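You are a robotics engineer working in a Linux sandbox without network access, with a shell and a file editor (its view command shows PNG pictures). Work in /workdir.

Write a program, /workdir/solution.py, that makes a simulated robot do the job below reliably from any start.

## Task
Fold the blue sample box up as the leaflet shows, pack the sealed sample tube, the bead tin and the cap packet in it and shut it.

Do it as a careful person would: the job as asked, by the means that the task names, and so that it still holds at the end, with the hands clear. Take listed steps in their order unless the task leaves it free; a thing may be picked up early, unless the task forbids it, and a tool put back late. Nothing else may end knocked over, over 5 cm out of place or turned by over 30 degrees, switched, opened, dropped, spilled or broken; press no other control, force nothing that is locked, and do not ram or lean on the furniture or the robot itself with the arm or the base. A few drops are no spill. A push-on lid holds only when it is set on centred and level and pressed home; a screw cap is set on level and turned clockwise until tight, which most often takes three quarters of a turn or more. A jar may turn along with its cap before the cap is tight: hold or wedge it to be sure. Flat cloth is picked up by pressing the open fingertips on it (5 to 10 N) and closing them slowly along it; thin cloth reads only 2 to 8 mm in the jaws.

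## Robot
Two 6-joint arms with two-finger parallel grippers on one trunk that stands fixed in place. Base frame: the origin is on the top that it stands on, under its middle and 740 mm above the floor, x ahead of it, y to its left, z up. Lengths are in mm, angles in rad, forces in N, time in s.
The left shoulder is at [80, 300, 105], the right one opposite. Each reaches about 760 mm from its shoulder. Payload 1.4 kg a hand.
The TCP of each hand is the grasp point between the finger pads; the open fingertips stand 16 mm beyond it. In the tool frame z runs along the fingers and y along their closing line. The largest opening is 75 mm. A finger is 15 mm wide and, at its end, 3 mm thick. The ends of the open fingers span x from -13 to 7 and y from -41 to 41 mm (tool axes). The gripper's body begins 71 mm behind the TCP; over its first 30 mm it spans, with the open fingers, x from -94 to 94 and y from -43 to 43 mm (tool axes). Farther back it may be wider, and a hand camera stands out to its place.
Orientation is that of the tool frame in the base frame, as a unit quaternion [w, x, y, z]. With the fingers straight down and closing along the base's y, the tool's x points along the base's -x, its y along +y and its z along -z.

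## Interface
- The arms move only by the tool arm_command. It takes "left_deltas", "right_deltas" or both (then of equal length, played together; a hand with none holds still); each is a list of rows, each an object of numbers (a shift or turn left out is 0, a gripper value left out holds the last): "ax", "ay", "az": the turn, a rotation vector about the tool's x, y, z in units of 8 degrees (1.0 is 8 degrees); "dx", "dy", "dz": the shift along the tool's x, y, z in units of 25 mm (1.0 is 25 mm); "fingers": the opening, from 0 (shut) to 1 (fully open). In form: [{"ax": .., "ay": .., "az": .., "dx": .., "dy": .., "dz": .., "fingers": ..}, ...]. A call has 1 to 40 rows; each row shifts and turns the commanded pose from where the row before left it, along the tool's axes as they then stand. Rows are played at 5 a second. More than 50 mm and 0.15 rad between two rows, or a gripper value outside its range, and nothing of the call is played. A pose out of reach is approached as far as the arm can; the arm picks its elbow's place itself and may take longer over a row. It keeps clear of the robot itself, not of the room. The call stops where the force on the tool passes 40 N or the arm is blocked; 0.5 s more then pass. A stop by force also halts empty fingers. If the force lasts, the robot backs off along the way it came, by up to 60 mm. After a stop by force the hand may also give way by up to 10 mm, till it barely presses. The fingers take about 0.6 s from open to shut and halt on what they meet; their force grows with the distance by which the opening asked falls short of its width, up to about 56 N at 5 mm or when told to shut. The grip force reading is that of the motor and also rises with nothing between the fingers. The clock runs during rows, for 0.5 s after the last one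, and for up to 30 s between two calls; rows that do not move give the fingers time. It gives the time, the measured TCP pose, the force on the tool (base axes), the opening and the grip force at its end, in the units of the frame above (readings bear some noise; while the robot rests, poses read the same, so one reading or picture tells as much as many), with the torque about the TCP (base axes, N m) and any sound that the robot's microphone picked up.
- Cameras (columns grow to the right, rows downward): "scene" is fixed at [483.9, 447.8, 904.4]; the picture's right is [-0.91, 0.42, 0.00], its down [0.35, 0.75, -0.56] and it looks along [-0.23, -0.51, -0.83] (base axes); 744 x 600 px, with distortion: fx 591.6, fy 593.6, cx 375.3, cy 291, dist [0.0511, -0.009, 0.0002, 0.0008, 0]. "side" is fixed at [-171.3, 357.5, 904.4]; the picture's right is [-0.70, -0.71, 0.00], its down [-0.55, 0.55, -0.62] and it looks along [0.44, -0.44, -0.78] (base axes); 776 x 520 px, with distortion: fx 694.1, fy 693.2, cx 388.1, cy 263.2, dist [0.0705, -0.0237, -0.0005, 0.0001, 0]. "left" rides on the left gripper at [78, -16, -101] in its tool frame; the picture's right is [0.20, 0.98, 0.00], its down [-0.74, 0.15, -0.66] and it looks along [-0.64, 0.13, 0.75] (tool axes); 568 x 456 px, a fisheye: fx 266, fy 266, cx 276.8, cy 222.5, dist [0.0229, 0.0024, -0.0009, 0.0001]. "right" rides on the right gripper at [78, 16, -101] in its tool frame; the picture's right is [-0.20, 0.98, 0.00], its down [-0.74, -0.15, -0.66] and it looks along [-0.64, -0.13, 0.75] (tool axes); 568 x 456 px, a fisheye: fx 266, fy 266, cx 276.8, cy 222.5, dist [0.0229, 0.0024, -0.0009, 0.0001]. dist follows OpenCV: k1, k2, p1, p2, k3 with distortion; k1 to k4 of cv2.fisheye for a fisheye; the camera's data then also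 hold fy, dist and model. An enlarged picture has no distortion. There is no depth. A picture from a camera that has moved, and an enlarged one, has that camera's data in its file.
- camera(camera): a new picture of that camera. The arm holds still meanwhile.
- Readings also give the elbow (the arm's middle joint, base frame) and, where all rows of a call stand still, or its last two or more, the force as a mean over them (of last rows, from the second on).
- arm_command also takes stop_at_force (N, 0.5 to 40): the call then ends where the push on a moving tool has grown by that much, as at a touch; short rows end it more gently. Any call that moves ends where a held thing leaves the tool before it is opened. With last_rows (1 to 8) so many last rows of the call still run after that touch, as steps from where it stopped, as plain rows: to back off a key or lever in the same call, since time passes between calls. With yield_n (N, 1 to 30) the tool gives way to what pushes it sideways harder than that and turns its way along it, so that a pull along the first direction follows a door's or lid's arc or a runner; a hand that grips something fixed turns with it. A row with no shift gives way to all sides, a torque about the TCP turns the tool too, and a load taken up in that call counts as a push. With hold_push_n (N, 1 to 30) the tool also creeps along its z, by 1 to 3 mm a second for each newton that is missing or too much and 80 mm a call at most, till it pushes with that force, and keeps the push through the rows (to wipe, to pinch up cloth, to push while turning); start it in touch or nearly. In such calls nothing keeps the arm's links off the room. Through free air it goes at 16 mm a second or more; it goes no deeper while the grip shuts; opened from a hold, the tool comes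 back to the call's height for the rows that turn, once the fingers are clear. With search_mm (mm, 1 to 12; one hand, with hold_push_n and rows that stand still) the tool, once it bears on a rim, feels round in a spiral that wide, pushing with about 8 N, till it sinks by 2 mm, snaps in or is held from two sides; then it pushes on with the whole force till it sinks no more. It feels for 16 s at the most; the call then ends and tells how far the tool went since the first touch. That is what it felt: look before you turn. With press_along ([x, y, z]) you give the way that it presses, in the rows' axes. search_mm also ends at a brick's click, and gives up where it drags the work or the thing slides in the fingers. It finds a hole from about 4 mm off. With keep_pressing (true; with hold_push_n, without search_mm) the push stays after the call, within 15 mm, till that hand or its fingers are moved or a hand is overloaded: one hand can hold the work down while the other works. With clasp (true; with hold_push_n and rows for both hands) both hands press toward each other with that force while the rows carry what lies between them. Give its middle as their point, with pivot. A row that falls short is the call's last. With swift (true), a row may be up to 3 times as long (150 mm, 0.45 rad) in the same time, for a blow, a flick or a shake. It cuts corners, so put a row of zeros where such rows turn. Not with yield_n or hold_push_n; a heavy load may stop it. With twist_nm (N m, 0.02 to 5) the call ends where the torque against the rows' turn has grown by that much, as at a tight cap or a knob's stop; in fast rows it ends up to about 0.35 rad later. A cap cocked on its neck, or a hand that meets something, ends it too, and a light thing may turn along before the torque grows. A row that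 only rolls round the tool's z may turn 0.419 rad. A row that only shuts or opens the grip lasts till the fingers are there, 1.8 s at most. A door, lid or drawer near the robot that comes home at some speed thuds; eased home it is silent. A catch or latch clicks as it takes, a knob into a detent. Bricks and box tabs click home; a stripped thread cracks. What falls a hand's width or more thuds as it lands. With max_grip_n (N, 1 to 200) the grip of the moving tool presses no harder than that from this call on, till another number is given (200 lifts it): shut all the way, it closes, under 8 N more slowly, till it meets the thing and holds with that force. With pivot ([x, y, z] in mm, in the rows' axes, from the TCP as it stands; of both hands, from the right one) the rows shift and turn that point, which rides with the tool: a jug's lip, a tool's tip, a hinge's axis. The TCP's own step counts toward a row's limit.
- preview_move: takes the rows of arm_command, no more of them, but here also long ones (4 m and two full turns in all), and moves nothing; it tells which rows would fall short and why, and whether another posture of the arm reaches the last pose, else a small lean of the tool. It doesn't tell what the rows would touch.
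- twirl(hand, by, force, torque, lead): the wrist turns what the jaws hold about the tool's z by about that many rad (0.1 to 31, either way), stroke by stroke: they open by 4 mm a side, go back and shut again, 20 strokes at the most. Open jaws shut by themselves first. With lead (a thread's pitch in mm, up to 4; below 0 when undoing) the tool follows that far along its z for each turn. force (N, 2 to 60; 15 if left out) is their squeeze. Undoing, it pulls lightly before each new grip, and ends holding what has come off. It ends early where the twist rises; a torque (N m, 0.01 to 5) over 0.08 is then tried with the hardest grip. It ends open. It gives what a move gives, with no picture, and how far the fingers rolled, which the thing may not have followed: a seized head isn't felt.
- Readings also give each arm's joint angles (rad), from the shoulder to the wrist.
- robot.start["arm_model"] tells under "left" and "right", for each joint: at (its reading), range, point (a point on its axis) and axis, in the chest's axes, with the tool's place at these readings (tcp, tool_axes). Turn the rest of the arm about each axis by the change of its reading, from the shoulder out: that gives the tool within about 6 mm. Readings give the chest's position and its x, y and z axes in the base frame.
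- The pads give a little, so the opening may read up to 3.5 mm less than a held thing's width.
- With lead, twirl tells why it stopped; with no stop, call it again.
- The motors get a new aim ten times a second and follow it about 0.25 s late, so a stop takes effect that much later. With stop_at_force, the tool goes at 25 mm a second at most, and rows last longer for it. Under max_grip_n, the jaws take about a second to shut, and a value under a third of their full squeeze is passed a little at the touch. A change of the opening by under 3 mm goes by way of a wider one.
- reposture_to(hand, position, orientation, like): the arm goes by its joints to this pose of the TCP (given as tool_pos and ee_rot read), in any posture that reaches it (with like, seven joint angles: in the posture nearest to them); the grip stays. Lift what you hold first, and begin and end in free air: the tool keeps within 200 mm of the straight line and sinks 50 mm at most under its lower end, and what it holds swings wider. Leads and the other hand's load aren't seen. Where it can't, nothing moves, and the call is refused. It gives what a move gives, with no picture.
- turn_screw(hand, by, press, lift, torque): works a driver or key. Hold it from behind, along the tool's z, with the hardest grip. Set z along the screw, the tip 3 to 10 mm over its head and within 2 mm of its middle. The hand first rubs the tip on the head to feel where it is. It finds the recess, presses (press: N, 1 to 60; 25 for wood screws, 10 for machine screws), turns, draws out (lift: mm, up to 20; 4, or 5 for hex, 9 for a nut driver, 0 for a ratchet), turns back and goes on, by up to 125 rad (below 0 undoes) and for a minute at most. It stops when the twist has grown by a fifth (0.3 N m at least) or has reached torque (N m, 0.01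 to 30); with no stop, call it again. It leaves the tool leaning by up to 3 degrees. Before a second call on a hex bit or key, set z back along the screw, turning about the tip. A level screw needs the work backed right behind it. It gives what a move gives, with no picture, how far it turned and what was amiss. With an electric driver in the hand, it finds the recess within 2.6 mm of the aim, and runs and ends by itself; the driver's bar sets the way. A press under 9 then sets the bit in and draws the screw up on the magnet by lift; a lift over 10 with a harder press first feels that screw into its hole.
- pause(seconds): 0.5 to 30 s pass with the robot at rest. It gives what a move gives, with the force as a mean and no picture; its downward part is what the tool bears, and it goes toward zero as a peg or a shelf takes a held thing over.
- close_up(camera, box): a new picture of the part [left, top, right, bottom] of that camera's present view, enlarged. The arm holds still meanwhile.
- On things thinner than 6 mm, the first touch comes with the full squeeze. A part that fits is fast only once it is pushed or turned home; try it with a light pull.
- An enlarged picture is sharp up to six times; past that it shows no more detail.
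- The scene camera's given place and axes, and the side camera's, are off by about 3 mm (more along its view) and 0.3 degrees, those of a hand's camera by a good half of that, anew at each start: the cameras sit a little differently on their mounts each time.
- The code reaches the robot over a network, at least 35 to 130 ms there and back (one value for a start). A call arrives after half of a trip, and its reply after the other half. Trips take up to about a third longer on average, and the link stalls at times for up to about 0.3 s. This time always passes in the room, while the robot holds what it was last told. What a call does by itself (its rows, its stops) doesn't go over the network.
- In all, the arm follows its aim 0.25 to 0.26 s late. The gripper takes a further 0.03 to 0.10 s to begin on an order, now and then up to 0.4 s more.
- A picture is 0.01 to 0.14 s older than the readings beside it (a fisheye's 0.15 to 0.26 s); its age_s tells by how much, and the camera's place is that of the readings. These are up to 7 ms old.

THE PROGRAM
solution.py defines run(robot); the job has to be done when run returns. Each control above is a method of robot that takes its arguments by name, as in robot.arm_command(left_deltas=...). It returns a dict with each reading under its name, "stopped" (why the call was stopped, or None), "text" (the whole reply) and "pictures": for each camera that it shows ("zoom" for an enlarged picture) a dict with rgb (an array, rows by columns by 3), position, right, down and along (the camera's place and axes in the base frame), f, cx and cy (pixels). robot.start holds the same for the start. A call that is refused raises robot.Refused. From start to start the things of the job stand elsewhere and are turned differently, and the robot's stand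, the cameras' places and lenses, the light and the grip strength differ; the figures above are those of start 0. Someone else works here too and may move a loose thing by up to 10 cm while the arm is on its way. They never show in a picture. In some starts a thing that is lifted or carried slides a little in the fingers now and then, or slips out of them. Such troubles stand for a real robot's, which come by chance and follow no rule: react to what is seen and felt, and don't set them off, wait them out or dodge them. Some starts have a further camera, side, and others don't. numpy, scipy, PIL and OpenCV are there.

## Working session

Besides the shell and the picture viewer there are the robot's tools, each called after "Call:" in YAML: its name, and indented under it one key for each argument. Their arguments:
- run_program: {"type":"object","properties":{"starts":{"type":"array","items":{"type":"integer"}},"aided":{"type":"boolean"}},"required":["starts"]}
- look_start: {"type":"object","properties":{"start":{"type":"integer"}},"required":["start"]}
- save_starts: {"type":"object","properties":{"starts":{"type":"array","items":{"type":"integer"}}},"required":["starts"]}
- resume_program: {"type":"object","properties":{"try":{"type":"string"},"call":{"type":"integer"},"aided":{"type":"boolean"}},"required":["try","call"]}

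Start 0 reads:
clock: 0.0
left_tool_pos: [397.8, 297.7, 135.5]
left_ee_rot: [0.0, 0.0, 1.0, -0.002]
left_force: [-0.1, -0.1, 0.4]
left_ft_torque: [0.02, 0.01, -0.03]
left_opening: 75.2
left_finger_force: 0.1
left_joint angles: [0.005, 0.436, 0.0, 1.248, 1.457, 1.567, 0.005]
left_elbow: [192.0, 298.9, 344.2]
right_tool_pos: [397.5, -297.4, 131.3]
right_ee_rot: [0.0, 0.001, 1.0, 0.002]
right_force: [0.7, 0.3, -0.5]
right_ft_torque: [-0.03, -0.03, -0.02]
right_opening: 75.2
right_finger_force: 0.1
right_joint angles: [0.005, 0.433, 0.0, 1.272, 1.438, 1.567, 0.007]
right_elbow: [190.9, -298.9, 345.0]
chest position: [-0.1, -0.2, 105.1]
chest axes: [[1.0, 0.0, 0.0], [0.0, 1.0, 0.0], [0.0, 0.0, 1.0]]
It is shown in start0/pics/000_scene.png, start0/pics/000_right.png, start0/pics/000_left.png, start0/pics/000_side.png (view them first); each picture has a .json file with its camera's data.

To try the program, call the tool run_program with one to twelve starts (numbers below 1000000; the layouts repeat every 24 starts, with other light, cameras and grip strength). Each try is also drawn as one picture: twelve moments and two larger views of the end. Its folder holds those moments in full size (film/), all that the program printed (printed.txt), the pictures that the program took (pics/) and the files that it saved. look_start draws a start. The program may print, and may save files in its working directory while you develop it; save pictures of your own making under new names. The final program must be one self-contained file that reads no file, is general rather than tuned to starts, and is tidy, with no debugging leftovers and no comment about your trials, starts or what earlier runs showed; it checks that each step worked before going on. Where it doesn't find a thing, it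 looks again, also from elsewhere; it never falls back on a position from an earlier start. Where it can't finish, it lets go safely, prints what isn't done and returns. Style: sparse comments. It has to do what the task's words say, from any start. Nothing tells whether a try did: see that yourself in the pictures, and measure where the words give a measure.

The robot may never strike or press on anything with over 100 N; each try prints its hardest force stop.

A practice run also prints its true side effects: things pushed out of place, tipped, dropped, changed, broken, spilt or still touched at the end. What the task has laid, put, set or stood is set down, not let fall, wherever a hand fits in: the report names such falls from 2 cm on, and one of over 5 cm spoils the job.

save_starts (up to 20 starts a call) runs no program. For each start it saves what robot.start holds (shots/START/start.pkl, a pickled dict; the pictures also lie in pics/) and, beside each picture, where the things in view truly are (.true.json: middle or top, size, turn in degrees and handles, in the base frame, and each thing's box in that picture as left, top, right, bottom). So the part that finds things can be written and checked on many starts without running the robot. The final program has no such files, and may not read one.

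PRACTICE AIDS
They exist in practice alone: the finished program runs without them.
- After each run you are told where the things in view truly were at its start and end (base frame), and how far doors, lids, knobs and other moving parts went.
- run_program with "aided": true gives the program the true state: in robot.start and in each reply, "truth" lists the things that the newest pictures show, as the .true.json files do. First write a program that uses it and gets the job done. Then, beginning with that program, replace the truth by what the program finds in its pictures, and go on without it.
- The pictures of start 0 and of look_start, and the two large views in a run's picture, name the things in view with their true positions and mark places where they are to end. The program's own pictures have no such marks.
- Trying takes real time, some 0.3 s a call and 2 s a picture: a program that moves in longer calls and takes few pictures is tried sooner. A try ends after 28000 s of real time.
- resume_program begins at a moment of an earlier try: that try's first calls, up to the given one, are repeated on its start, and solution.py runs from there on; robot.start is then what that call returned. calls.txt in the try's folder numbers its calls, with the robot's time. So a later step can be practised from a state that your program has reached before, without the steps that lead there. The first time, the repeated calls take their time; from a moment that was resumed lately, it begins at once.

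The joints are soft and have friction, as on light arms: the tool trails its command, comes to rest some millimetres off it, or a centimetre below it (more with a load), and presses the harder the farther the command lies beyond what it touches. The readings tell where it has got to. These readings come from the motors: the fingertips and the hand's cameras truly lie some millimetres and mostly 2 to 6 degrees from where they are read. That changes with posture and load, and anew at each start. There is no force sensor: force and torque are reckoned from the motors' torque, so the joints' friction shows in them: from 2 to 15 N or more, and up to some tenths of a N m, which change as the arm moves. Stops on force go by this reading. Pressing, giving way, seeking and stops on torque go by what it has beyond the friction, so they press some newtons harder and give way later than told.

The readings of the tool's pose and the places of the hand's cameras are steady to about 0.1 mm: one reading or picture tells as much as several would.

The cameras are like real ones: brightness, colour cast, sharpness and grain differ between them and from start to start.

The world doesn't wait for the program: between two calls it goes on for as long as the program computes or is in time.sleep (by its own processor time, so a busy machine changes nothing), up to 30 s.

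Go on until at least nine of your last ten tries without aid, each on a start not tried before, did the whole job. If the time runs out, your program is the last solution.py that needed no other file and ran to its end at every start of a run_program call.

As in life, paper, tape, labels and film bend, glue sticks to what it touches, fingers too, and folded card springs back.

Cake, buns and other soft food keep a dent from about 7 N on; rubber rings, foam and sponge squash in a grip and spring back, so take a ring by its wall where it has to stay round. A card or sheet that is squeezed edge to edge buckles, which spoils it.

```bash
cd /workdir; ls -laR . | head -60; nproc; free -g; python3 -V
```

```text
.:
total 16
drwxr-xr-x  4 agent agent 4096 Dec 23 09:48 .
drwxr-xr-x 22 root  root  4096 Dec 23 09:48 ..
drwxr-xr-x  2 agent agent 4096 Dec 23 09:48 pics
drwxr-xr-x  3 agent agent 4096 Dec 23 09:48 start0

./pics:
total 8
drwxr-xr-x 2 agent agent 4096 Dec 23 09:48 .
drwxr-xr-x 4 agent agent 4096 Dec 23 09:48 ..

./start0:
total 12
drwxr-xr-x 3 agent agent 4096 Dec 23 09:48 .
drwxr-xr-x 4 agent agent 4096 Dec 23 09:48 ..
drwxr-xr-x 2 agent agent 4096 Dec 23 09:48 pics

./start0/pics:
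total 1848
drwxr-xr-x 2 agent agent   4096 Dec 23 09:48 .
drwxr-xr-x 3 agent agent   4096 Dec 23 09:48 ..
-rw-r--r-- 1 agent agent    271 Jan  1  1970 000_left.json
-rw-r--r-- 1 agent agent 292375 Jan  1  1970 000_left.png
-rw-r--r-- 1 agent agent    272 Jan  1  1970 000_right.json
-rw-r--r-- 1 agent agent 322311 Jan  1  1970 000_right.png
-rw-r--r-- 1 agent agent    272 Jan  1  1970 000_scene.json
-rw-r--r-- 1 agent agent 594898 Jan  1  1970 000_scene.png
-rw-r--r-- 1 agent agent    276 Jan  1  1970 000_side.json
-rw-r--r-- 1 agent agent 647780 Jan  1  1970 000_side.png
2
               total        used        free      shared  buff/cache   available
Mem:               3           0           3           0           0           3
Swap:              0           0           0
Python 3.13.15
```

View /workdir/start0/pics/000_scene.png

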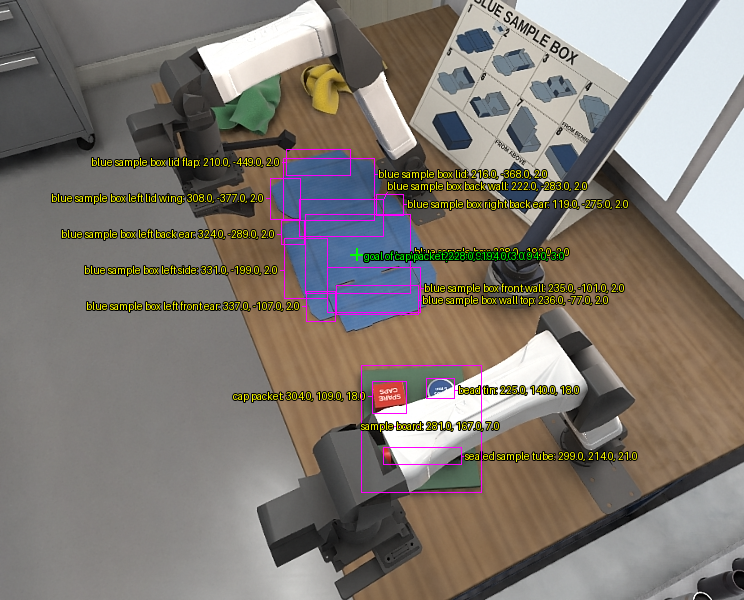

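View /workdir/start0/pics/000_side.png

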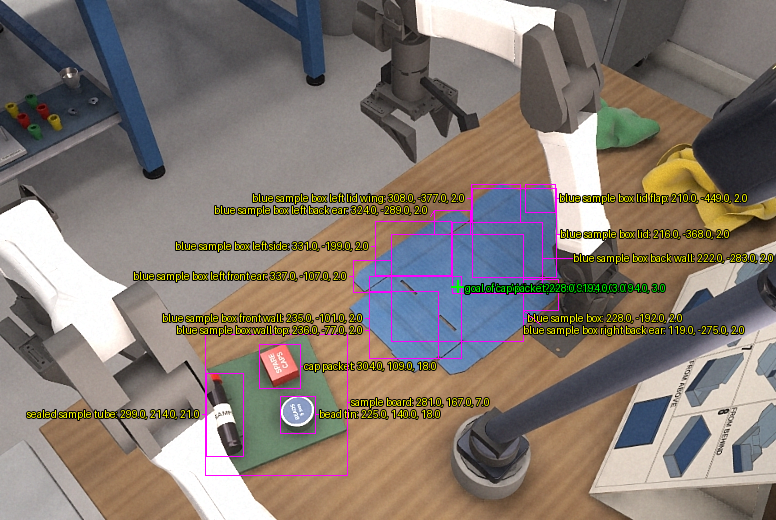

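View /workdir/start0/pics/000_left.png

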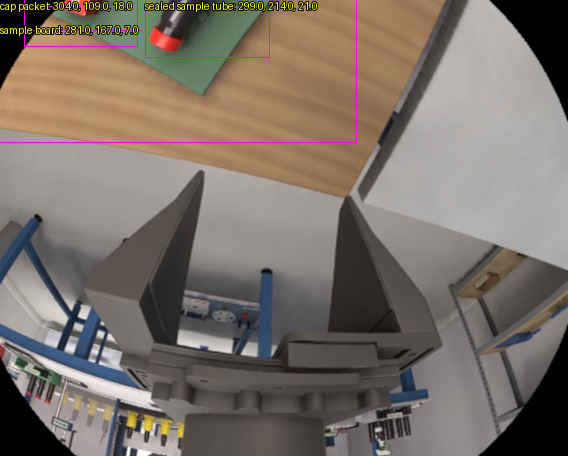

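View /workdir/start0/pics/000_right.png

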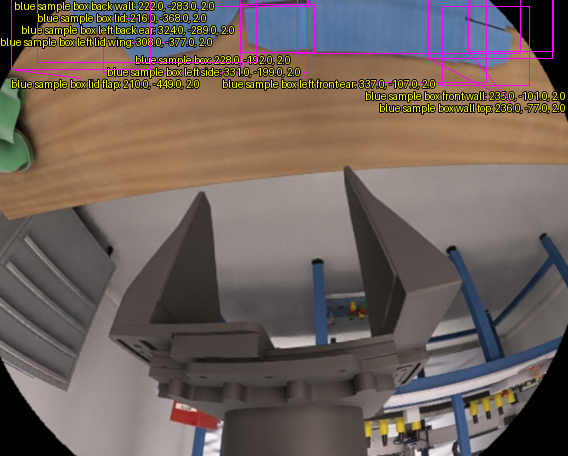

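Call:
save_starts:
  starts: [0,1,2,3,4,5,6,7,8,9,10,11]

```text
shots/0: start.pkl, pics/000_scene.true.json, pics/000_right.true.json, pics/000_left.true.json, pics/000_side.true.json
shots/1: start.pkl, pics/000_scene.true.json, pics/000_right.true.json, pics/000_left.true.json, pics/000_side.true.json
shots/2: start.pkl, pics/000_scene.true.json, pics/000_right.true.json, pics/000_left.true.json, pics/000_side.true.json
shots/3: start.pkl, pics/000_scene.true.json, pics/000_right.true.json, pics/000_left.true.json, pics/000_side.true.json
shots/4: start.pkl, pics/000_scene.true.json, pics/000_right.true.json, pics/000_left.true.json, pics/000_side.true.json
shots/5: start.pkl, pics/000_scene.true.json, pics/000_right.true.json, pics/000_left.true.json, pics/000_side.true.json
shots/6: start.pkl, pics/000_scene.true.json, pics/000_right.true.json, pics/000_left.true.json, pics/000_side.true.json
shots/7: start.pkl, pics/000_scene.true.json, pics/000_right.true.json, pics/000_left.true.json, pics/000_side.true.json
shots/8: start.pkl, pics/000_scene.true.json, pics/000_right.true.json, pics/000_left.true.json, pics/000_side.true.json
shots/9: start.pkl, pics/000_scene.true.json, pics/000_right.true.json, pics/000_left.true.json, pics/000_side.true.json
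shots/10: start.pkl, pics/000_scene.true.json, pics/000_right.true.json, pics/000_left.true.json, pics/000_side.true.json
shots/11: start.pkl, pics/000_scene.true.json, pics/000_right.true.json, pics/000_left.true.json, pics/000_side.true.json
```

```bash
cd /workdir; cat start0/pics/*.json; pip list 2>/dev/null
```

```text
{"position": [320.4, 281.7, 236.8], "right": [-0.2027, 0.9793, -0.0027], "down": [0.7392, 0.1549, 0.6554], "along": [0.6422, 0.131, -0.7553], "f": 266.0, "cx": 276.8, "cy": 222.5, "fy": 266.0, "dist": [0.0229, 0.0024, -0.0009, 0.0001], "model": "fisheye", "age_s": 0.231}{"position": [319.8, -281.6, 231.4], "right": [0.2055, 0.9786, 0.0034], "down": [0.739, -0.1575, 0.6551], "along": [0.6416, -0.1321, -0.7555], "f": 266.0, "cx": 276.8, "cy": 222.5, "fy": 266.0, "dist": [0.0229, 0.0024, -0.0009, 0.0001], "model": "fisheye", "age_s": 0.201}{"position": [483.9, 447.8, 904.4], "right": [-0.9079, 0.4192, 0.0], "down": [0.3476, 0.7529, -0.5589], "along": [-0.2343, -0.5074, -0.8292], "f": 591.6, "cx": 375.3, "cy": 291.0, "fy": 593.6, "dist": [0.0511, -0.009, 0.0002, 0.0008, 0], "model": "radial", "age_s": 0.032}{"position": [-171.3, 357.5, 904.4], "right": [-0.7041, -0.7101, 0.0], "down": [-0.5545, 0.5497, -0.6248], "along": [0.4437, -0.4399, -0.7808], "f": 694.1, "cx": 388.1, "cy": 263.2, "fy": 693.2, "dist": [0.0705, -0.0237, -0.0005, 0.0001, 0], "model": "radial", "age_s": 0.029}
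```

Call:
save_starts:
  starts: [12,13,14,15,16,17,18,19,20,21,22,23]

```text
shots/12: start.pkl, pics/000_scene.true.json, pics/000_right.true.json, pics/000_left.true.json, pics/000_side.true.json
shots/13: start.pkl, pics/000_scene.true.json, pics/000_right.true.json, pics/000_left.true.json, pics/000_side.true.json
shots/14: start.pkl, pics/000_scene.true.json, pics/000_right.true.json, pics/000_left.true.json, pics/000_side.true.json
shots/15: start.pkl, pics/000_scene.true.json, pics/000_right.true.json, pics/000_left.true.json, pics/000_side.true.json
shots/16: start.pkl, pics/000_scene.true.json, pics/000_right.true.json, pics/000_left.true.json, pics/000_side.true.json
shots/17: start.pkl, pics/000_scene.true.json, pics/000_right.true.json, pics/000_left.true.json, pics/000_side.true.json
shots/18: start.pkl, pics/000_scene.true.json, pics/000_right.true.json, pics/000_left.true.json, pics/000_side.true.json
shots/19: start.pkl, pics/000_scene.true.json, pics/000_right.true.json, pics/000_left.true.json, pics/000_side.true.json
shots/20: start.pkl, pics/000_scene.true.json, pics/000_right.true.json, pics/000_left.true.json, pics/000_side.true.json
shots/21: start.pkl, pics/000_scene.true.json, pics/000_right.true.json, pics/000_left.true.json, pics/000_side.true.json
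shots/22: start.pkl, pics/000_scene.true.json, pics/000_right.true.json, pics/000_left.true.json, pics/000_side.true.json
shots/23: start.pkl, pics/000_scene.true.json, pics/000_right.true.json, pics/000_left.true.json, pics/000_side.true.json
```

```bash
cd /workdir; ls -R shots/0; cat shots/0/pics/000_scene.true.json; python3 -c "
import pickle
d=pickle.load(open('shots/0/start.pkl','rb'))
for k,v in d.items():
    if k=='pictures':
        for c,p in v.items(): print(c,{a:(b if a!='rgb' else b.shape) for a,b in p.items()})
    else: print(k,':',v)
"; python3 -c "
import cv2,scipy,numpy,PIL;print(cv2.__version__,scipy.__version__,numpy.__version__,PIL.__version__)
import matplotlib"
```

```text
shots/0:
pics
start.pkl

shots/0/pics:
000_left.json
000_left.png
000_left.true.json
000_right.json
000_right.png
000_right.true.json
000_scene.json
000_scene.png
000_scene.true.json
000_side.json
000_side.png
000_side.true.json
{"time_s": 0.0, "things": [{"name": "blue sample box", "centre": [228.0, -192.0, 2.0], "size": [163.0, 138.0, 3.0], "yaw": 176.0, "tilt": 0, "foot_top_z": [0.0, 3.0], "box": [305, 214, 410, 293]}, {"name": "sealed sample tube", "centre": [299.0, 214.0, 21.0], "size": [117.0, 26.0, 26.0], "yaw": -21.0, "tilt": 4, "foot_top_z": [7.0, 35.0], "box": [383, 447, 461, 464]}, {"name": "blue sample box inside", "top": [228.0, -194.0, 3.0], "size": [136.0, 101.0], "yaw": 176.0}, {"name": "bead tin", "centre": [225.0, 140.0, 18.0], "size": [46.0, 46.0, 20.0], "yaw": -21.0, "tilt": 0, "foot_top_z": [8.0, 28.0], "box": [426, 378, 454, 398]}, {"name": "cap packet", "centre": [304.0, 109.0, 18.0], "size": [50.0, 40.0, 20.0], "yaw": -17.0, "tilt": 0, "foot_top_z": [8.0, 28.0], "box": [372, 381, 406, 413]}, {"name": "blue sample box left back ear", "centre": [324.0, -289.0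, 2.0], "handles": [[314.0, -307.0, 2.0]], "moves": "turns", "axis": [-1.0, 0.07, 0.0], "pivot": [327.0, -265.0, 2.0], "now": 0.0, "shut_open": [90.0, 0.0], "box": [281, 220, 304, 244]}, {"name": "blue sample box left lid wing", "centre": [308.0, -377.0, 2.0], "handles": [[318.0, -388.0, 2.0]], "moves": "turns", "axis": [-0.07, -1.0, 0.0], "pivot": [292.0, -373.0, 2.0], "now": 0.0, "shut_open": [90.0, 0.0], "box": [270, 178, 300, 219]}, {"name": "blue sample box left side", "centre": [331.0, -199.0, 2.0], "moves": "turns", "axis": [-0.07, -1.0, 0.0], "pivot": [309.0, -198.0, 2.0], "now": 0.0, "shut_open": [90.0, 0.0], "box": [284, 238, 327, 298]}, {"name": "sample board", "centre": [281.0, 167.0, 7.0], "size": [170.0, 200.0, 14.0], "yaw": -21.0, "tilt": 0, "foot_top_z": [0.0, 14.0], "box": [361, 365, 481, 492]}, {"name": "blue sample box back wall", "centre": [222.0, -283.0, 2.0], "moves": "turns", "axis": [-1.0, 0.07, 0.0], "pivot": [223.0, -261.0, 2.0], "now": -0.0, "shut_open": [90.0, 0.0], "box": [299, 199, 383, 236]}, {"name": "blue sample box lid", "centre": [216.0, -368.0, 2.0], "moves": "turns", "axis": [-1.0, 0.07, 0.0], "pivot": [220.0, -304.0, 2.0], "now": 0.0, "shut_open": [90.0, 0.0], "box": [283, 158, 374, 220]}, {"name": "blue sample box left front ear", "centre": [337.0, -107.0, 2.0], "handles": [[330.0, -85.0, 2.0]], "moves": "turns", "axis": [1.0, -0.07, 0.0], "pivot": [336.0, -134.0, 2.0], "now": -0.0, "shut_open": [90.0, 0.0], "box": [306, 291, 335, 321]}, {"name": "blue sample box lid flap", "centre": [210.0, -449.0, 2.0], "handles": [[209.0, -458.0, 2.0]], "moves": "turns", "axis": [-1.0, 0.07, 0.0], "pivot": [211.0, -431.0, 2.0], "now": 0.0, "shut_open": [90.0, 0.0], "box": [286, 149, 350, 175]}, {"name": "blue sample box front wall", "centre": [235.0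, -101.0, 2.0], "moves": "turns", "axis": [1.0, -0.07, 0.0], "pivot": [233.0, -123.0, 2.0], "now": -0.0, "shut_open": [90.0, 0.0], "box": [327, 267, 420, 312]}, {"name": "blue sample box wall top", "centre": [236.0, -77.0, 2.0], "moves": "turns", "axis": [1.0, -0.07, 0.0], "pivot": [236.0, -80.0, 2.0], "now": -0.0, "shut_open": [90.0, 0.0], "box": [336, 285, 418, 314]}, {"name": "blue sample box right back ear", "centre": [119.0, -275.0, 2.0], "handles": [[122.0, -293.0, 2.0]], "moves": "turns", "axis": [-1.0, 0.07, 0.0], "pivot": [120.0, -250.0, 2.0], "now": 0.0, "shut_open": [90.0, 0.0], "box": [376, 194, 403, 215]}]}stopped : None
text : clock: 0.0
left_tool_pos: [397.8, 297.7, 135.5]
left_ee_rot: [0.0, 0.0, 1.0, -0.002]
left_force: [-0.1, -0.1, 0.4]
left_ft_torque: [0.02, 0.01, -0.03]
left_opening: 75.2
left_finger_force: 0.1
left_joint angles: [0.005, 0.436, 0.0, 1.248, 1.457, 1.567, 0.005]
left_elbow: [192.0, 298.9, 344.2]
right_tool_pos: [397.5, -297.4, 131.3]
right_ee_rot: [0.0, 0.001, 1.0, 0.002]
right_force: [0.7, 0.3, -0.5]
right_ft_torque: [-0.03, -0.03, -0.02]
right_opening: 75.2
right_finger_force: 0.1
right_joint angles: [0.005, 0.433, 0.0, 1.272, 1.438, 1.567, 0.007]
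right_elbow: [190.9, -298.9, 345.0]
chest position: [-0.1, -0.2, 105.1]
chest axes: [[1.0, 0.0, 0.0], [0.0, 1.0, 0.0], [0.0, 0.0, 1.0]]
clock : 0.0
left_tool_pos : [397.8, 297.7, 135.5]
left_ee_rot : [0.0, 0.0, 1.0, -0.002]
left_force : [-0.1, -0.1, 0.4]
left_ft_torque : [0.02, 0.01, -0.03]
left_opening : 75.2
left_finger_force : 0.1
left_joint angles : [0.005, 0.436, 0.0, 1.248, 1.457, 1.567, 0.005]
left_elbow : [192.0, 298.9, 344.2]
right_tool_pos : [397.5, -297.4, 131.3]
right_ee_rot : [0.0, 0.001, 1.0, 0.002]
right_force : [0.7, 0.3, -0.5]
right_ft_torque : [-0.03, -0.03, -0.02]
right_opening : 75.2
right_finger_force : 0.1
right_joint angles : [0.005, 0.433, 0.0, 1.272, 1.438, 1.567, 0.007]
right_elbow : [190.9, -298.9, 345.0]
chest position : [-0.1, -0.2, 105.1]
chest axes : [[1.0, 0.0, 0.0], [0.0, 1.0, 0.0], [0.0, 0.0, 1.0]]
scene {'position': array([483.9, 447.8, 904.4]), 'right': array([-0.9079,  0.4192,  0.    ]), 'down': array([ 0.3476,  0.7529, -0.5589]), 'along': array([-0.2343, -0.5074, -0.8292]), 'f': 591.6, 'cx': 375.3, 'cy': 291.0, 'fy': 593.6, 'dist': array([ 0.0511, -0.009 ,  0.0002,  0.0008,  0.    ]), 'model': 'radial', 'age_s': 0.032, 'rgb': (600, 744, 3)}
right {'position': array([ 319.8, -281.6,  231.4]), 'right': array([0.2055, 0.9786, 0.0034]), 'down': array([ 0.739 , -0.1575,  0.6551]), 'along': array([ 0.6416, -0.1321, -0.7555]), 'f': 266.0, 'cx': 276.8, 'cy': 222.5, 'fy': 266.0, 'dist': array([ 0.0229,  0.0024, -0.0009,  0.0001]), 'model': 'fisheye', 'age_s': 0.201, 'rgb': (456, 568, 3)}
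left {'position': array([320.4, 281.7, 236.8]), 'right': array([-0.2027,  0.9793, -0.0027]), 'down': array([0.7392, 0.1549, 0.6554]), 'along': array([ 0.6422,  0.131 , -0.7553]), 'f': 266.0, 'cx': 276.8, 'cy': 222.5, 'fy': 266.0, 'dist': array([ 0.0229,  0.0024, -0.0009,  0.0001]), 'model': 'fisheye', 'age_s': 0.231, 'rgb': (456, 568, 3)}
side {'position': array([-171.3,  357.5,  904.4]), 'right': array([-0.7041, -0.7101,  0.    ]), 'down': array([-0.5545,  0.5497, -0.6248]), 'along': array([ 0.4437, -0.4399, -0.7808]), 'f': 694.1, 'cx': 388.1, 'cy': 263.2, 'fy': 693.2, 'dist': array([ 0.0705, -0.0237, -0.0005,  0.0001,  0.    ]), 'model': 'radial', 'age_s': 0.029, 'rgb': (520, 776, 3)}
arm_model : {'left': {'at': [0.00454, 0.4372, 0.0, 1.24774, 1.45718, 1.56678, 0.00506], 'range': [[-2.58309, 3.01942], [-1.53589, 2.05949], [0.0, 0.0], [0.03491, 3.05433], [-1.53589, 1.53589], [0.03491, 3.10669], [-2.05949, 2.05949]], 'point': [[60.0, 300.0, -40.9], [80.0, 299.9, 0.0], [80.0, 299.9, 0.0], [191.8, 299.4, 239.2], [442.0, 298.3, 270.9], [481.5, 298.1, 196.9], [441.9, 298.1, 161.6]], 'axis': [[0.0, 0.0, -1.0], [0.0045, 1.0, 0.0], [0.0, 0.0, 0.0], [0.0045, 1.0, 0.0], [0.0045, 1.0, 0.0], [1.0, -0.0045, -0.0005], [0.0005, 0.0041, 1.0]], 'slides': [False, False, False, False, False, False, False], 'tcp': [397.9, 297.6, 30.6], 'tool_axes': [[-1.0, -0.0006, 0.0005], [-0.0007, 1.0, -0.0041], [-0.0005, -0.0041, -1.0]]}, 'right': {'at': [0.00489, 0.43267, 0.0, 1.27182, 1.43763, 1.568, 0.00681], 'range': [[-2.58309, 3.01942], [-1.53589, 2.05949], [0.0, 0.0], [0.03491, 3.05433], [-1.53589, 1.53589], [0.03491, 3.10669], [-2.05949, 2.05949]], 'point': [[60.0, -300.0, -40.9], [80.0, -299.9, 0.0], [80.0, -299.9, 0.0], [190.7, -299.3, 239.7], [441.5, -298.1, 266.5], [481.0, -297.9, 192.5], [441.4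, -298.0, 157.2]], 'axis': [[0.0, 0.0, 1.0], [-0.0049, 1.0, 0.0], [0.0, 0.0, 0.0], [-0.0049, 1.0, 0.0], [-0.0049, 1.0, 0.0], [-1.0, -0.0049, 0.0006], [-0.0007, 0.0027, -1.0]], 'slides': [False, False, False, False, False, False, False], 'tcp': [397.4, -297.6, 26.2], 'tool_axes': [[-1.0, 0.0019, 0.0007], [0.0019, 1.0, 0.0027], [-0.0007, 0.0027, -1.0]]}}
4.12.0 1.16.1 2.3.5 12.3.0Traceback (most recent call last):
  File "<string>", line 3, in <module>
    import matplotlib
ModuleNotFoundError: No module named 'matplotlib'
```

```bash
cd /workdir; mkdir -p tmp; cat > tools.py <<'E'
import cv2, numpy as np, sys, glob, json, pickle
def montage(files, out, cols=3, scale=1.0):
    ims=[cv2.imread(f) if isinstance(f,str) else f for f in files]
    ims=[cv2.resize(i,None,fx=scale,fy=scale,interpolation=cv2.INTER_AREA if scale<1 else cv2.INTER_CUBIC) for i in ims]
    h=max(i.shape[0] for i in ims); w=max(i.shape[1] for i in ims)
    rows=(len(ims)+cols-1)//cols
    M=np.zeros((rows*h,cols*w,3),np.uint8)
    for k,i in enumerate(ims):
        r,c=divmod(k,cols); M[r*h:r*h+i.shape[0],c*w:c*w+i.shape[1]]=i
        if isinstance(files[k],str):
            cv2.putText(M,'/'.join(files[k].split('/')[-3:]),(c*w+3,r*h+14),0,0.45,(0,255,255),1)
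    cv2.imwrite(out,M)
E
python3 -c "
from tools import *
montage([f'shots/{i}/pics/000_scene.png' for i in range(12)],'tmp/a.png',4,0.66)
montage([f'shots/{i}/pics/000_scene.png' for i in range(12,24)],'tmp/b.png',4,0.66)
for i in range(24):
    d=pickle.load(open(f'shots/{i}/start.pkl','rb'))
    T={}
    for f in glob.glob(f'shots/{i}/pics/*.true.json'):
        for t in json.load(open(f))['things']: T[t['name']]=t
    s=f'{i} {list(d[\"pictures\"])} '
    for n in T:
        if 'box ' in n: continue
        t=T[n]; s+=f' | {n[:20]} {t.get(\"centre\")} {t.get(\"size\")} {t.get(\"yaw\")}'
    print(s); print('   ',d['left_tool_pos'],d['right_tool_pos'],d['chest position'],d['pictures']['scene']['position'],d['pictures']['scene']['rgb'].shape,d['pictures']['left']['rgb'].shape)
"
```

```text
0 ['scene', 'right', 'left', 'side']  | blue sample box [228.0, -192.0, 2.0] [163.0, 138.0, 3.0] 176.0 | sealed sample tube [299.0, 214.0, 21.0] [117.0, 26.0, 26.0] -21.0 | bead tin [225.0, 140.0, 18.0] [46.0, 46.0, 20.0] -21.0 | cap packet [304.0, 109.0, 18.0] [50.0, 40.0, 20.0] -17.0 | sample board [281.0, 167.0, 7.0] [170.0, 200.0, 14.0] -21.0
    [397.8, 297.7, 135.5] [397.5, -297.4, 131.3] [-0.1, -0.2, 105.1] [483.9 447.8 904.4] (600, 744, 3) (456, 568, 3)
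1 ['scene', 'right', 'left', 'side']  | blue sample box [244.0, 209.0, 2.0] [163.0, 138.0, 3.0] 14.0 | sealed sample tube [257.0, -151.0, 21.0] [117.0, 26.0, 26.0] -170.0 | bead tin [281.0, -49.0, 18.0] [46.0, 46.0, 20.0] -170.0 | cap packet [199.0, -65.0, 18.0] [50.0, 40.0, 20.0] -166.0 | sample board [248.0, -101.0, 7.0] [170.0, 200.0, 14.0] -170.0
    [399.5, 298.1, 116.1] [398.7, -297.5, 130.8] [0.1, -0.0, 104.8] [   1.3 -437.2  864. ] (600, 744, 3) (456, 568, 3)
2 ['scene', 'right', 'left', 'side']  | blue sample box [295.0, -228.0, 2.0] [163.0, 138.0, 3.0] 81.0 | sealed sample tube [338.0, 226.0, 21.0] [117.0, 26.0, 26.0] -49.0 | bead tin [239.0, 196.0, 18.0] [46.0, 46.0, 20.0] -49.0 | cap packet [295.0, 132.0, 18.0] [50.0, 40.0, 20.0] -45.0 | sample board [301.0, 194.0, 7.0] [170.0, 200.0, 14.0] -49.0
    [398.6, 298.1, 132.0] [397.8, -298.2, 130.9] [0.2, -0.1, 105.0] [1068.6 -965.1 1325.2] (600, 744, 3) (456, 568, 3)
3 ['scene', 'right', 'left', 'side']  | blue sample box [65.0, 150.0, 2.0] [163.0, 138.0, 3.0] -93.0 | sealed sample tube [206.0, -123.0, 21.0] [117.0, 26.0, 26.0] -94.0 | bead tin [115.0, -75.0, 18.0] [46.0, 46.0, 20.0] -94.0 | cap packet [109.0, -158.0, 18.0] [50.0, 40.0, 20.0] -90.0 | short black tube [305.0, -580.0, 63.0] [26.0, 26.0, 115.0] -90.0 | sample board [157.0, -119.0, 7.0] [170.0, 200.0, 14.0] -94.0
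    [399.9, 298.3, 117.5] [398.2, -298.0, 130.8] [-0.0, -0.0, 105.0] [-353.2 -471.6  779.6] (600, 744, 3) (456, 568, 3)
4 ['scene', 'right', 'left', 'side']  | blue sample box [73.0, 145.0, 2.0] [163.0, 138.0, 3.0] -89.0 | sealed sample tube [211.0, -125.0, 21.0] [117.0, 26.0, 26.0] -1.0 | bead tin [168.0, -219.0, 18.0] [46.0, 46.0, 20.0] -1.0 | cap packet [252.0, -220.0, 18.0] [50.0, 40.0, 20.0] 3.0 | sample board [211.0, -175.0, 7.0] [170.0, 200.0, 14.0] -1.0 | yellow wiping cloth [342.0, 564.0, 16.0] None None | short black tube [355.0, -630.0, 63.0] [26.0, 26.0, 115.0] -90.0
    [398.9, 297.7, 123.9] [396.8, -297.8, 130.1] [0.1, -0.1, 104.9] [-282.7 -533.1  709. ] (600, 744, 3) (456, 568, 3)
5 ['scene', 'right', 'left', 'side']  | blue sample box [236.0, -178.0, 2.0] [163.0, 138.0, 3.0] 96.0 | sealed sample tube [308.0, 148.0, 21.0] [117.0, 26.0, 26.0] -75.0 | bead tin [206.0, 165.0, 18.0] [46.0, 46.0, 20.0] -75.0 | cap packet [228.0, 84.0, 18.0] [50.0, 40.0, 20.0] -71.0 | sample board [261.0, 136.0, 7.0] [170.0, 200.0, 14.0] -75.0
    [398.2, 297.8, 137.8] [397.7, -298.0, 130.9] [0.1, -0.1, 104.9] [  579.9 -1352.7  1075.1] (600, 744, 3) (456, 568, 3)
6 ['scene', 'right', 'left', 'side']  | blue sample box [203.0, -123.0, 2.0] [163.0, 138.0, 3.0] 168.0 | sealed sample tube [274.0, 372.0, 21.0] [117.0, 26.0, 26.0] 9.0 | bead tin [247.0, 271.0, 18.0] [46.0, 46.0, 20.0] 9.0 | cap packet [330.0, 284.0, 18.0] [50.0, 40.0, 20.0] 13.0 | sample board [282.0, 322.0, 7.0] [170.0, 200.0, 14.0] 9.0 | green wiping cloth [242.0, -518.0, 19.0] None None
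    [398.4, 298.1, 133.6] [399.3, -297.7, 130.4] [0.2, -0.0, 105.1] [  750.  -1249.1  1189.9] (600, 744, 3) (456, 568, 3)
7 ['scene', 'right', 'left', 'side']  | blue sample box [245.0, -133.0, 2.0] [163.0, 138.0, 3.0] 150.0 | sealed sample tube [253.0, 155.0, 21.0] [117.0, 26.0, 26.0] -88.0 | bead tin [156.0, 193.0, 18.0] [46.0, 46.0, 20.0] -88.0 | cap packet [159.0, 109.0, 18.0] [50.0, 40.0, 20.0] -84.0 | sample board [203.0, 153.0, 7.0] [170.0, 200.0, 14.0] -88.0 | green wiping cloth [242.0, -518.0, 19.0] None None
    [399.3, 297.9, 109.1] [399.7, -298.0, 130.1] [0.0, 0.0, 105.1] [673.8 244.2 827.4] (600, 744, 3) (456, 568, 3)
8 ['scene', 'right', 'left', 'side']  | blue sample box [228.0, -235.0, 2.0] [163.0, 138.0, 3.0] 122.0 | sealed sample tube [235.0, 33.0, 21.0] [117.0, 26.0, 26.0] -150.0 | bead tin [225.0, 135.0, 18.0] [46.0, 46.0, 20.0] -150.0 | cap packet [152.0, 94.0, 18.0] [50.0, 40.0, 20.0] -146.0 | sample board [211.0, 76.0, 7.0] [170.0, 200.0, 14.0] -150.0
    [397.8, 297.9, 139.7] [398.2, -298.2, 130.7] [-0.0, 0.1, 105.0] [ 339.8 -838.6  624.9] (600, 744, 3) (456, 568, 3)
9 ['scene', 'right', 'left', 'side']  | blue sample box [269.0, -196.0, 2.0] [163.0, 138.0, 3.0] -176.0 | sealed sample tube [282.0, 241.0, 21.0] [117.0, 26.0, 26.0] -37.0 | bead tin [191.0, 189.0, 18.0] [46.0, 46.0, 20.0] -37.0 | cap packet [258.0, 139.0, 18.0] [50.0, 40.0, 20.0] -33.0 | sample board [251.0, 200.0, 7.0] [170.0, 200.0, 14.0] -37.0
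    [398.9, 298.0, 131.4] [399.3, -298.1, 130.8] [-0.1, 0.1, 104.9] [ 594.7  918.1 1468.9] (600, 744, 3) (456, 568, 3)
10 ['scene', 'right', 'left', 'side']  | blue sample box [260.0, -163.0, 2.0] [163.0, 138.0, 3.0] 152.0 | sealed sample tube [202.0, 194.0, 21.0] [117.0, 26.0, 26.0] 105.0 | bead tin [306.0, 178.0, 18.0] [46.0, 46.0, 20.0] 105.0 | cap packet [284.0, 259.0, 18.0] [50.0, 40.0, 20.0] 109.0 | sample board [251.0, 207.0, 7.0] [170.0, 200.0, 14.0] 105.0
    [398.1, 298.0, 140.7] [398.9, -298.0, 130.8] [0.2, -0.1, 104.9] [ 873.   937.7 1371.3] (600, 744, 3) (456, 568, 3)
11 ['scene', 'right', 'left', 'side']  | blue sample box [303.0, -231.0, 2.0] [163.0, 138.0, 3.0] 158.0 | sealed sample tube [355.0, 195.0, 21.0] [117.0, 26.0, 26.0] -74.0 | bead tin [252.0, 208.0, 18.0] [46.0, 46.0, 20.0] -74.0 | cap packet [275.0, 128.0, 18.0] [50.0, 40.0, 20.0] -70.0 | sample board [307.0, 181.0, 7.0] [170.0, 200.0, 14.0] -74.0
    [397.0, 298.0, 132.3] [396.9, -297.9, 130.9] [0.0, 0.1, 105.0] [546.8 345.4 946.6] (600, 744, 3) (456, 568, 3)
12 ['scene', 'right', 'left', 'side']  | blue sample box [309.0, -206.0, 2.0] [163.0, 138.0, 3.0] -172.0 | sealed sample tube [333.0, 35.0, 21.0] [117.0, 26.0, 26.0] 164.0 | bead tin [399.0, 116.0, 18.0] [46.0, 46.0, 20.0] 164.0 | cap packet [318.0, 139.0, 18.0] [50.0, 40.0, 20.0] 168.0
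    [397.6, 298.1, 128.8] [399.5, -298.2, 130.2] [-0.1, 0.0, 105.0] [907.8 477.9 632.5] (600, 744, 3) (456, 568, 3)
13 ['scene', 'right', 'left', 'side']  | blue sample box [197.0, -170.0, 2.0] [163.0, 138.0, 3.0] 104.0 | sealed sample tube [194.0, 58.0, 21.0] [117.0, 26.0, 26.0] -166.0 | bead tin [213.0, 160.0, 18.0] [46.0, 46.0, 20.0] -166.0 | cap packet [131.0, 140.0, 18.0] [50.0, 40.0, 20.0] -162.0 | sample board [182.0, 106.0, 7.0] [170.0, 200.0, 14.0] -166.0 | green wiping cloth [242.0, -618.0, 19.0] None None
    [398.1, 297.9, 137.4] [398.5, -298.4, 131.0] [-0.1, -0.0, 105.1] [ 636.4  686.4 1087.3] (600, 744, 3) (456, 568, 3)
14 ['scene', 'right', 'left', 'side']  | blue sample box [201.0, -184.0, 2.0] [163.0, 138.0, 3.0] -2.0 | sealed sample tube [368.0, 276.0, 21.0] [117.0, 26.0, 26.0] -70.0 | bead tin [263.0, 282.0, 18.0] [46.0, 46.0, 20.0] -70.0 | cap packet [292.0, 203.0, 18.0] [50.0, 40.0, 20.0] -66.0 | sample board [320.0, 258.0, 7.0] [170.0, 200.0, 14.0] -70.0 | green wiping cloth [292.0, -568.0, 19.0] None None
    [399.6, 297.9, 118.4] [399.9, -297.6, 130.3] [0.0, 0.1, 105.0] [ 514.9  688.7 1195.1] (600, 744, 3) (456, 568, 3)
15 ['scene', 'right', 'left', 'side']  | blue sample box [297.0, -230.0, 2.0] [163.0, 138.0, 3.0] -141.0 | sealed sample tube [279.0, 116.0, 21.0] [117.0, 26.0, 26.0] -93.0 | bead tin [186.0, 164.0, 18.0] [46.0, 46.0, 20.0] -93.0 | cap packet [181.0, 80.0, 18.0] [50.0, 40.0, 20.0] -89.0
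    [398.0, 298.0, 133.2] [398.3, -298.0, 131.0] [0.1, 0.1, 105.1] [ 659.   831.7 1016.6] (600, 744, 3) (456, 568, 3)
16 ['scene', 'right', 'left', 'side']  | blue sample box [168.0, -97.0, 2.0] [163.0, 138.0, 3.0] -178.0 | sealed sample tube [272.0, 406.0, 21.0] [117.0, 26.0, 26.0] 23.0 | bead tin [270.0, 301.0, 18.0] [46.0, 46.0, 20.0] 23.0 | cap packet [348.0, 334.0, 18.0] [50.0, 40.0, 20.0] 27.0 | sample board [292.0, 359.0, 7.0] [170.0, 200.0, 14.0] 23.0 | green wiping cloth [242.0, -518.0, 19.0] None None
    [397.9, 297.6, 132.0] [398.7, -297.9, 130.9] [-0.1, 0.1, 105.1] [1075.8  919.  1357.8] (600, 744, 3) (456, 568, 3)
17 ['scene', 'right', 'left', 'side']  | blue sample box [221.0, -198.0, 2.0] [163.0, 138.0, 3.0] -155.0 | sealed sample tube [272.0, 154.0, 21.0] [117.0, 26.0, 26.0] -95.0 | bead tin [180.0, 203.0, 18.0] [46.0, 46.0, 20.0] -95.0 | cap packet [173.0, 120.0, 18.0] [50.0, 40.0, 20.0] -91.0 | sample board [221.0, 158.0, 7.0] [170.0, 200.0, 14.0] -95.0
    [397.7, 298.0, 139.4] [398.2, -298.0, 130.9] [0.1, 0.0, 105.0] [ 409.  -676.9  850.4] (600, 744, 3) (456, 568, 3)
18 ['scene', 'right', 'left', 'side']  | blue sample box [168.0, -75.0, 2.0] [163.0, 138.0, 3.0] 84.0 | sealed sample tube [268.0, 271.0, 21.0] [117.0, 26.0, 26.0] -23.0 | bead tin [192.0, 201.0, 18.0] [46.0, 46.0, 20.0] -23.0 | cap packet [270.0, 168.0, 18.0] [50.0, 40.0, 20.0] -19.0 | sample board [249.0, 226.0, 7.0] [170.0, 200.0, 14.0] -23.0 | green wiping cloth [242.0, -518.0, 19.0] None None
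    [398.2, 297.7, 134.5] [396.6, -298.2, 131.3] [-0.0, -0.1, 104.9] [ 419.1  747.  1177.9] (600, 744, 3) (456, 568, 3)
19 ['scene', 'right', 'left', 'side']  | blue sample box [218.0, -182.0, 2.0] [163.0, 138.0, 3.0] 107.0 | sealed sample tube [299.0, 171.0, 21.0] [117.0, 26.0, 26.0] -85.0 | bead tin [202.0, 205.0, 18.0] [46.0, 46.0, 20.0] -85.0 | cap packet [209.0, 121.0, 18.0] [50.0, 40.0, 20.0] -81.0 | sample board [250.0, 167.0, 7.0] [170.0, 200.0, 14.0] -85.0
    [398.7, 297.6, 132.6] [397.2, -298.2, 131.6] [0.0, 0.0, 104.8] [634.2 282.  860. ] (600, 744, 3) (456, 568, 3)
20 ['scene', 'right', 'left', 'side']  | blue sample box [228.0, -243.0, 2.0] [163.0, 138.0, 3.0] -142.0 | sealed sample tube [283.0, 31.0, 21.0] [117.0, 26.0, 26.0] -111.0 | bead tin [209.0, 104.0, 18.0] [46.0, 46.0, 20.0] -111.0 | cap packet [179.0, 26.0, 18.0] [50.0, 40.0, 20.0] -107.0
    [400.1, 297.9, 114.3] [397.5, -297.6, 131.4] [0.2, 0.0, 105.0] [658.9 453.6 803.1] (600, 744, 3) (456, 568, 3)
21 ['scene', 'right', 'left', 'side']  | blue sample box [225.0, -154.0, 2.0] [163.0, 138.0, 3.0] 123.0 | sealed sample tube [193.0, 187.0, 21.0] [117.0, 26.0, 26.0] 81.0 | bead tin [281.0, 131.0, 18.0] [46.0, 46.0, 20.0] 81.0 | cap packet [294.0, 214.0, 18.0] [50.0, 40.0, 20.0] 85.0 | sample board [243.0, 179.0, 7.0] [170.0, 200.0, 14.0] 81.0
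    [398.3, 298.1, 132.4] [397.3, -298.0, 131.4] [-0.0, -0.1, 105.0] [684.1 488.1 725.5] (600, 744, 3) (456, 568, 3)
22 ['scene', 'right', 'left', 'side']  | blue sample box [272.0, -221.0, 2.0] [163.0, 138.0, 3.0] 154.0 | sealed sample tube [275.0, 49.0, 21.0] [117.0, 26.0, 26.0] -165.0 | bead tin [290.0, 152.0, 18.0] [46.0, 46.0, 20.0] -165.0 | cap packet [209.0, 130.0, 18.0] [50.0, 40.0, 20.0] -161.0 | sample board [261.0, 98.0, 7.0] [170.0, 200.0, 14.0] -165.0
    [398.4, 298.1, 131.6] [398.9, -298.0, 130.9] [-0.2, 0.1, 105.1] [481.5 349.7 897.6] (600, 744, 3) (456, 568, 3)
23 ['scene', 'right', 'left', 'side']  | blue sample box [210.0, -111.0, 2.0] [163.0, 138.0, 3.0] 76.0 | sealed sample tube [236.0, 174.0, 21.0] [117.0, 26.0, 26.0] 98.0 | bead tin [335.0, 146.0, 18.0] [46.0, 46.0, 20.0] 98.0 | cap packet [323.0, 229.0, 18.0] [50.0, 40.0, 20.0] 102.0 | sample board [285.0, 181.0, 7.0] [170.0, 200.0, 14.0] 98.0 | green wiping cloth [292.0, -568.0, 19.0] None None
    [398.6, 297.6, 131.4] [397.5, -297.8, 131.2] [0.1, 0.0, 104.8] [ 842.3  868.5 1389. ] (600, 744, 3) (456, 568, 3)
```

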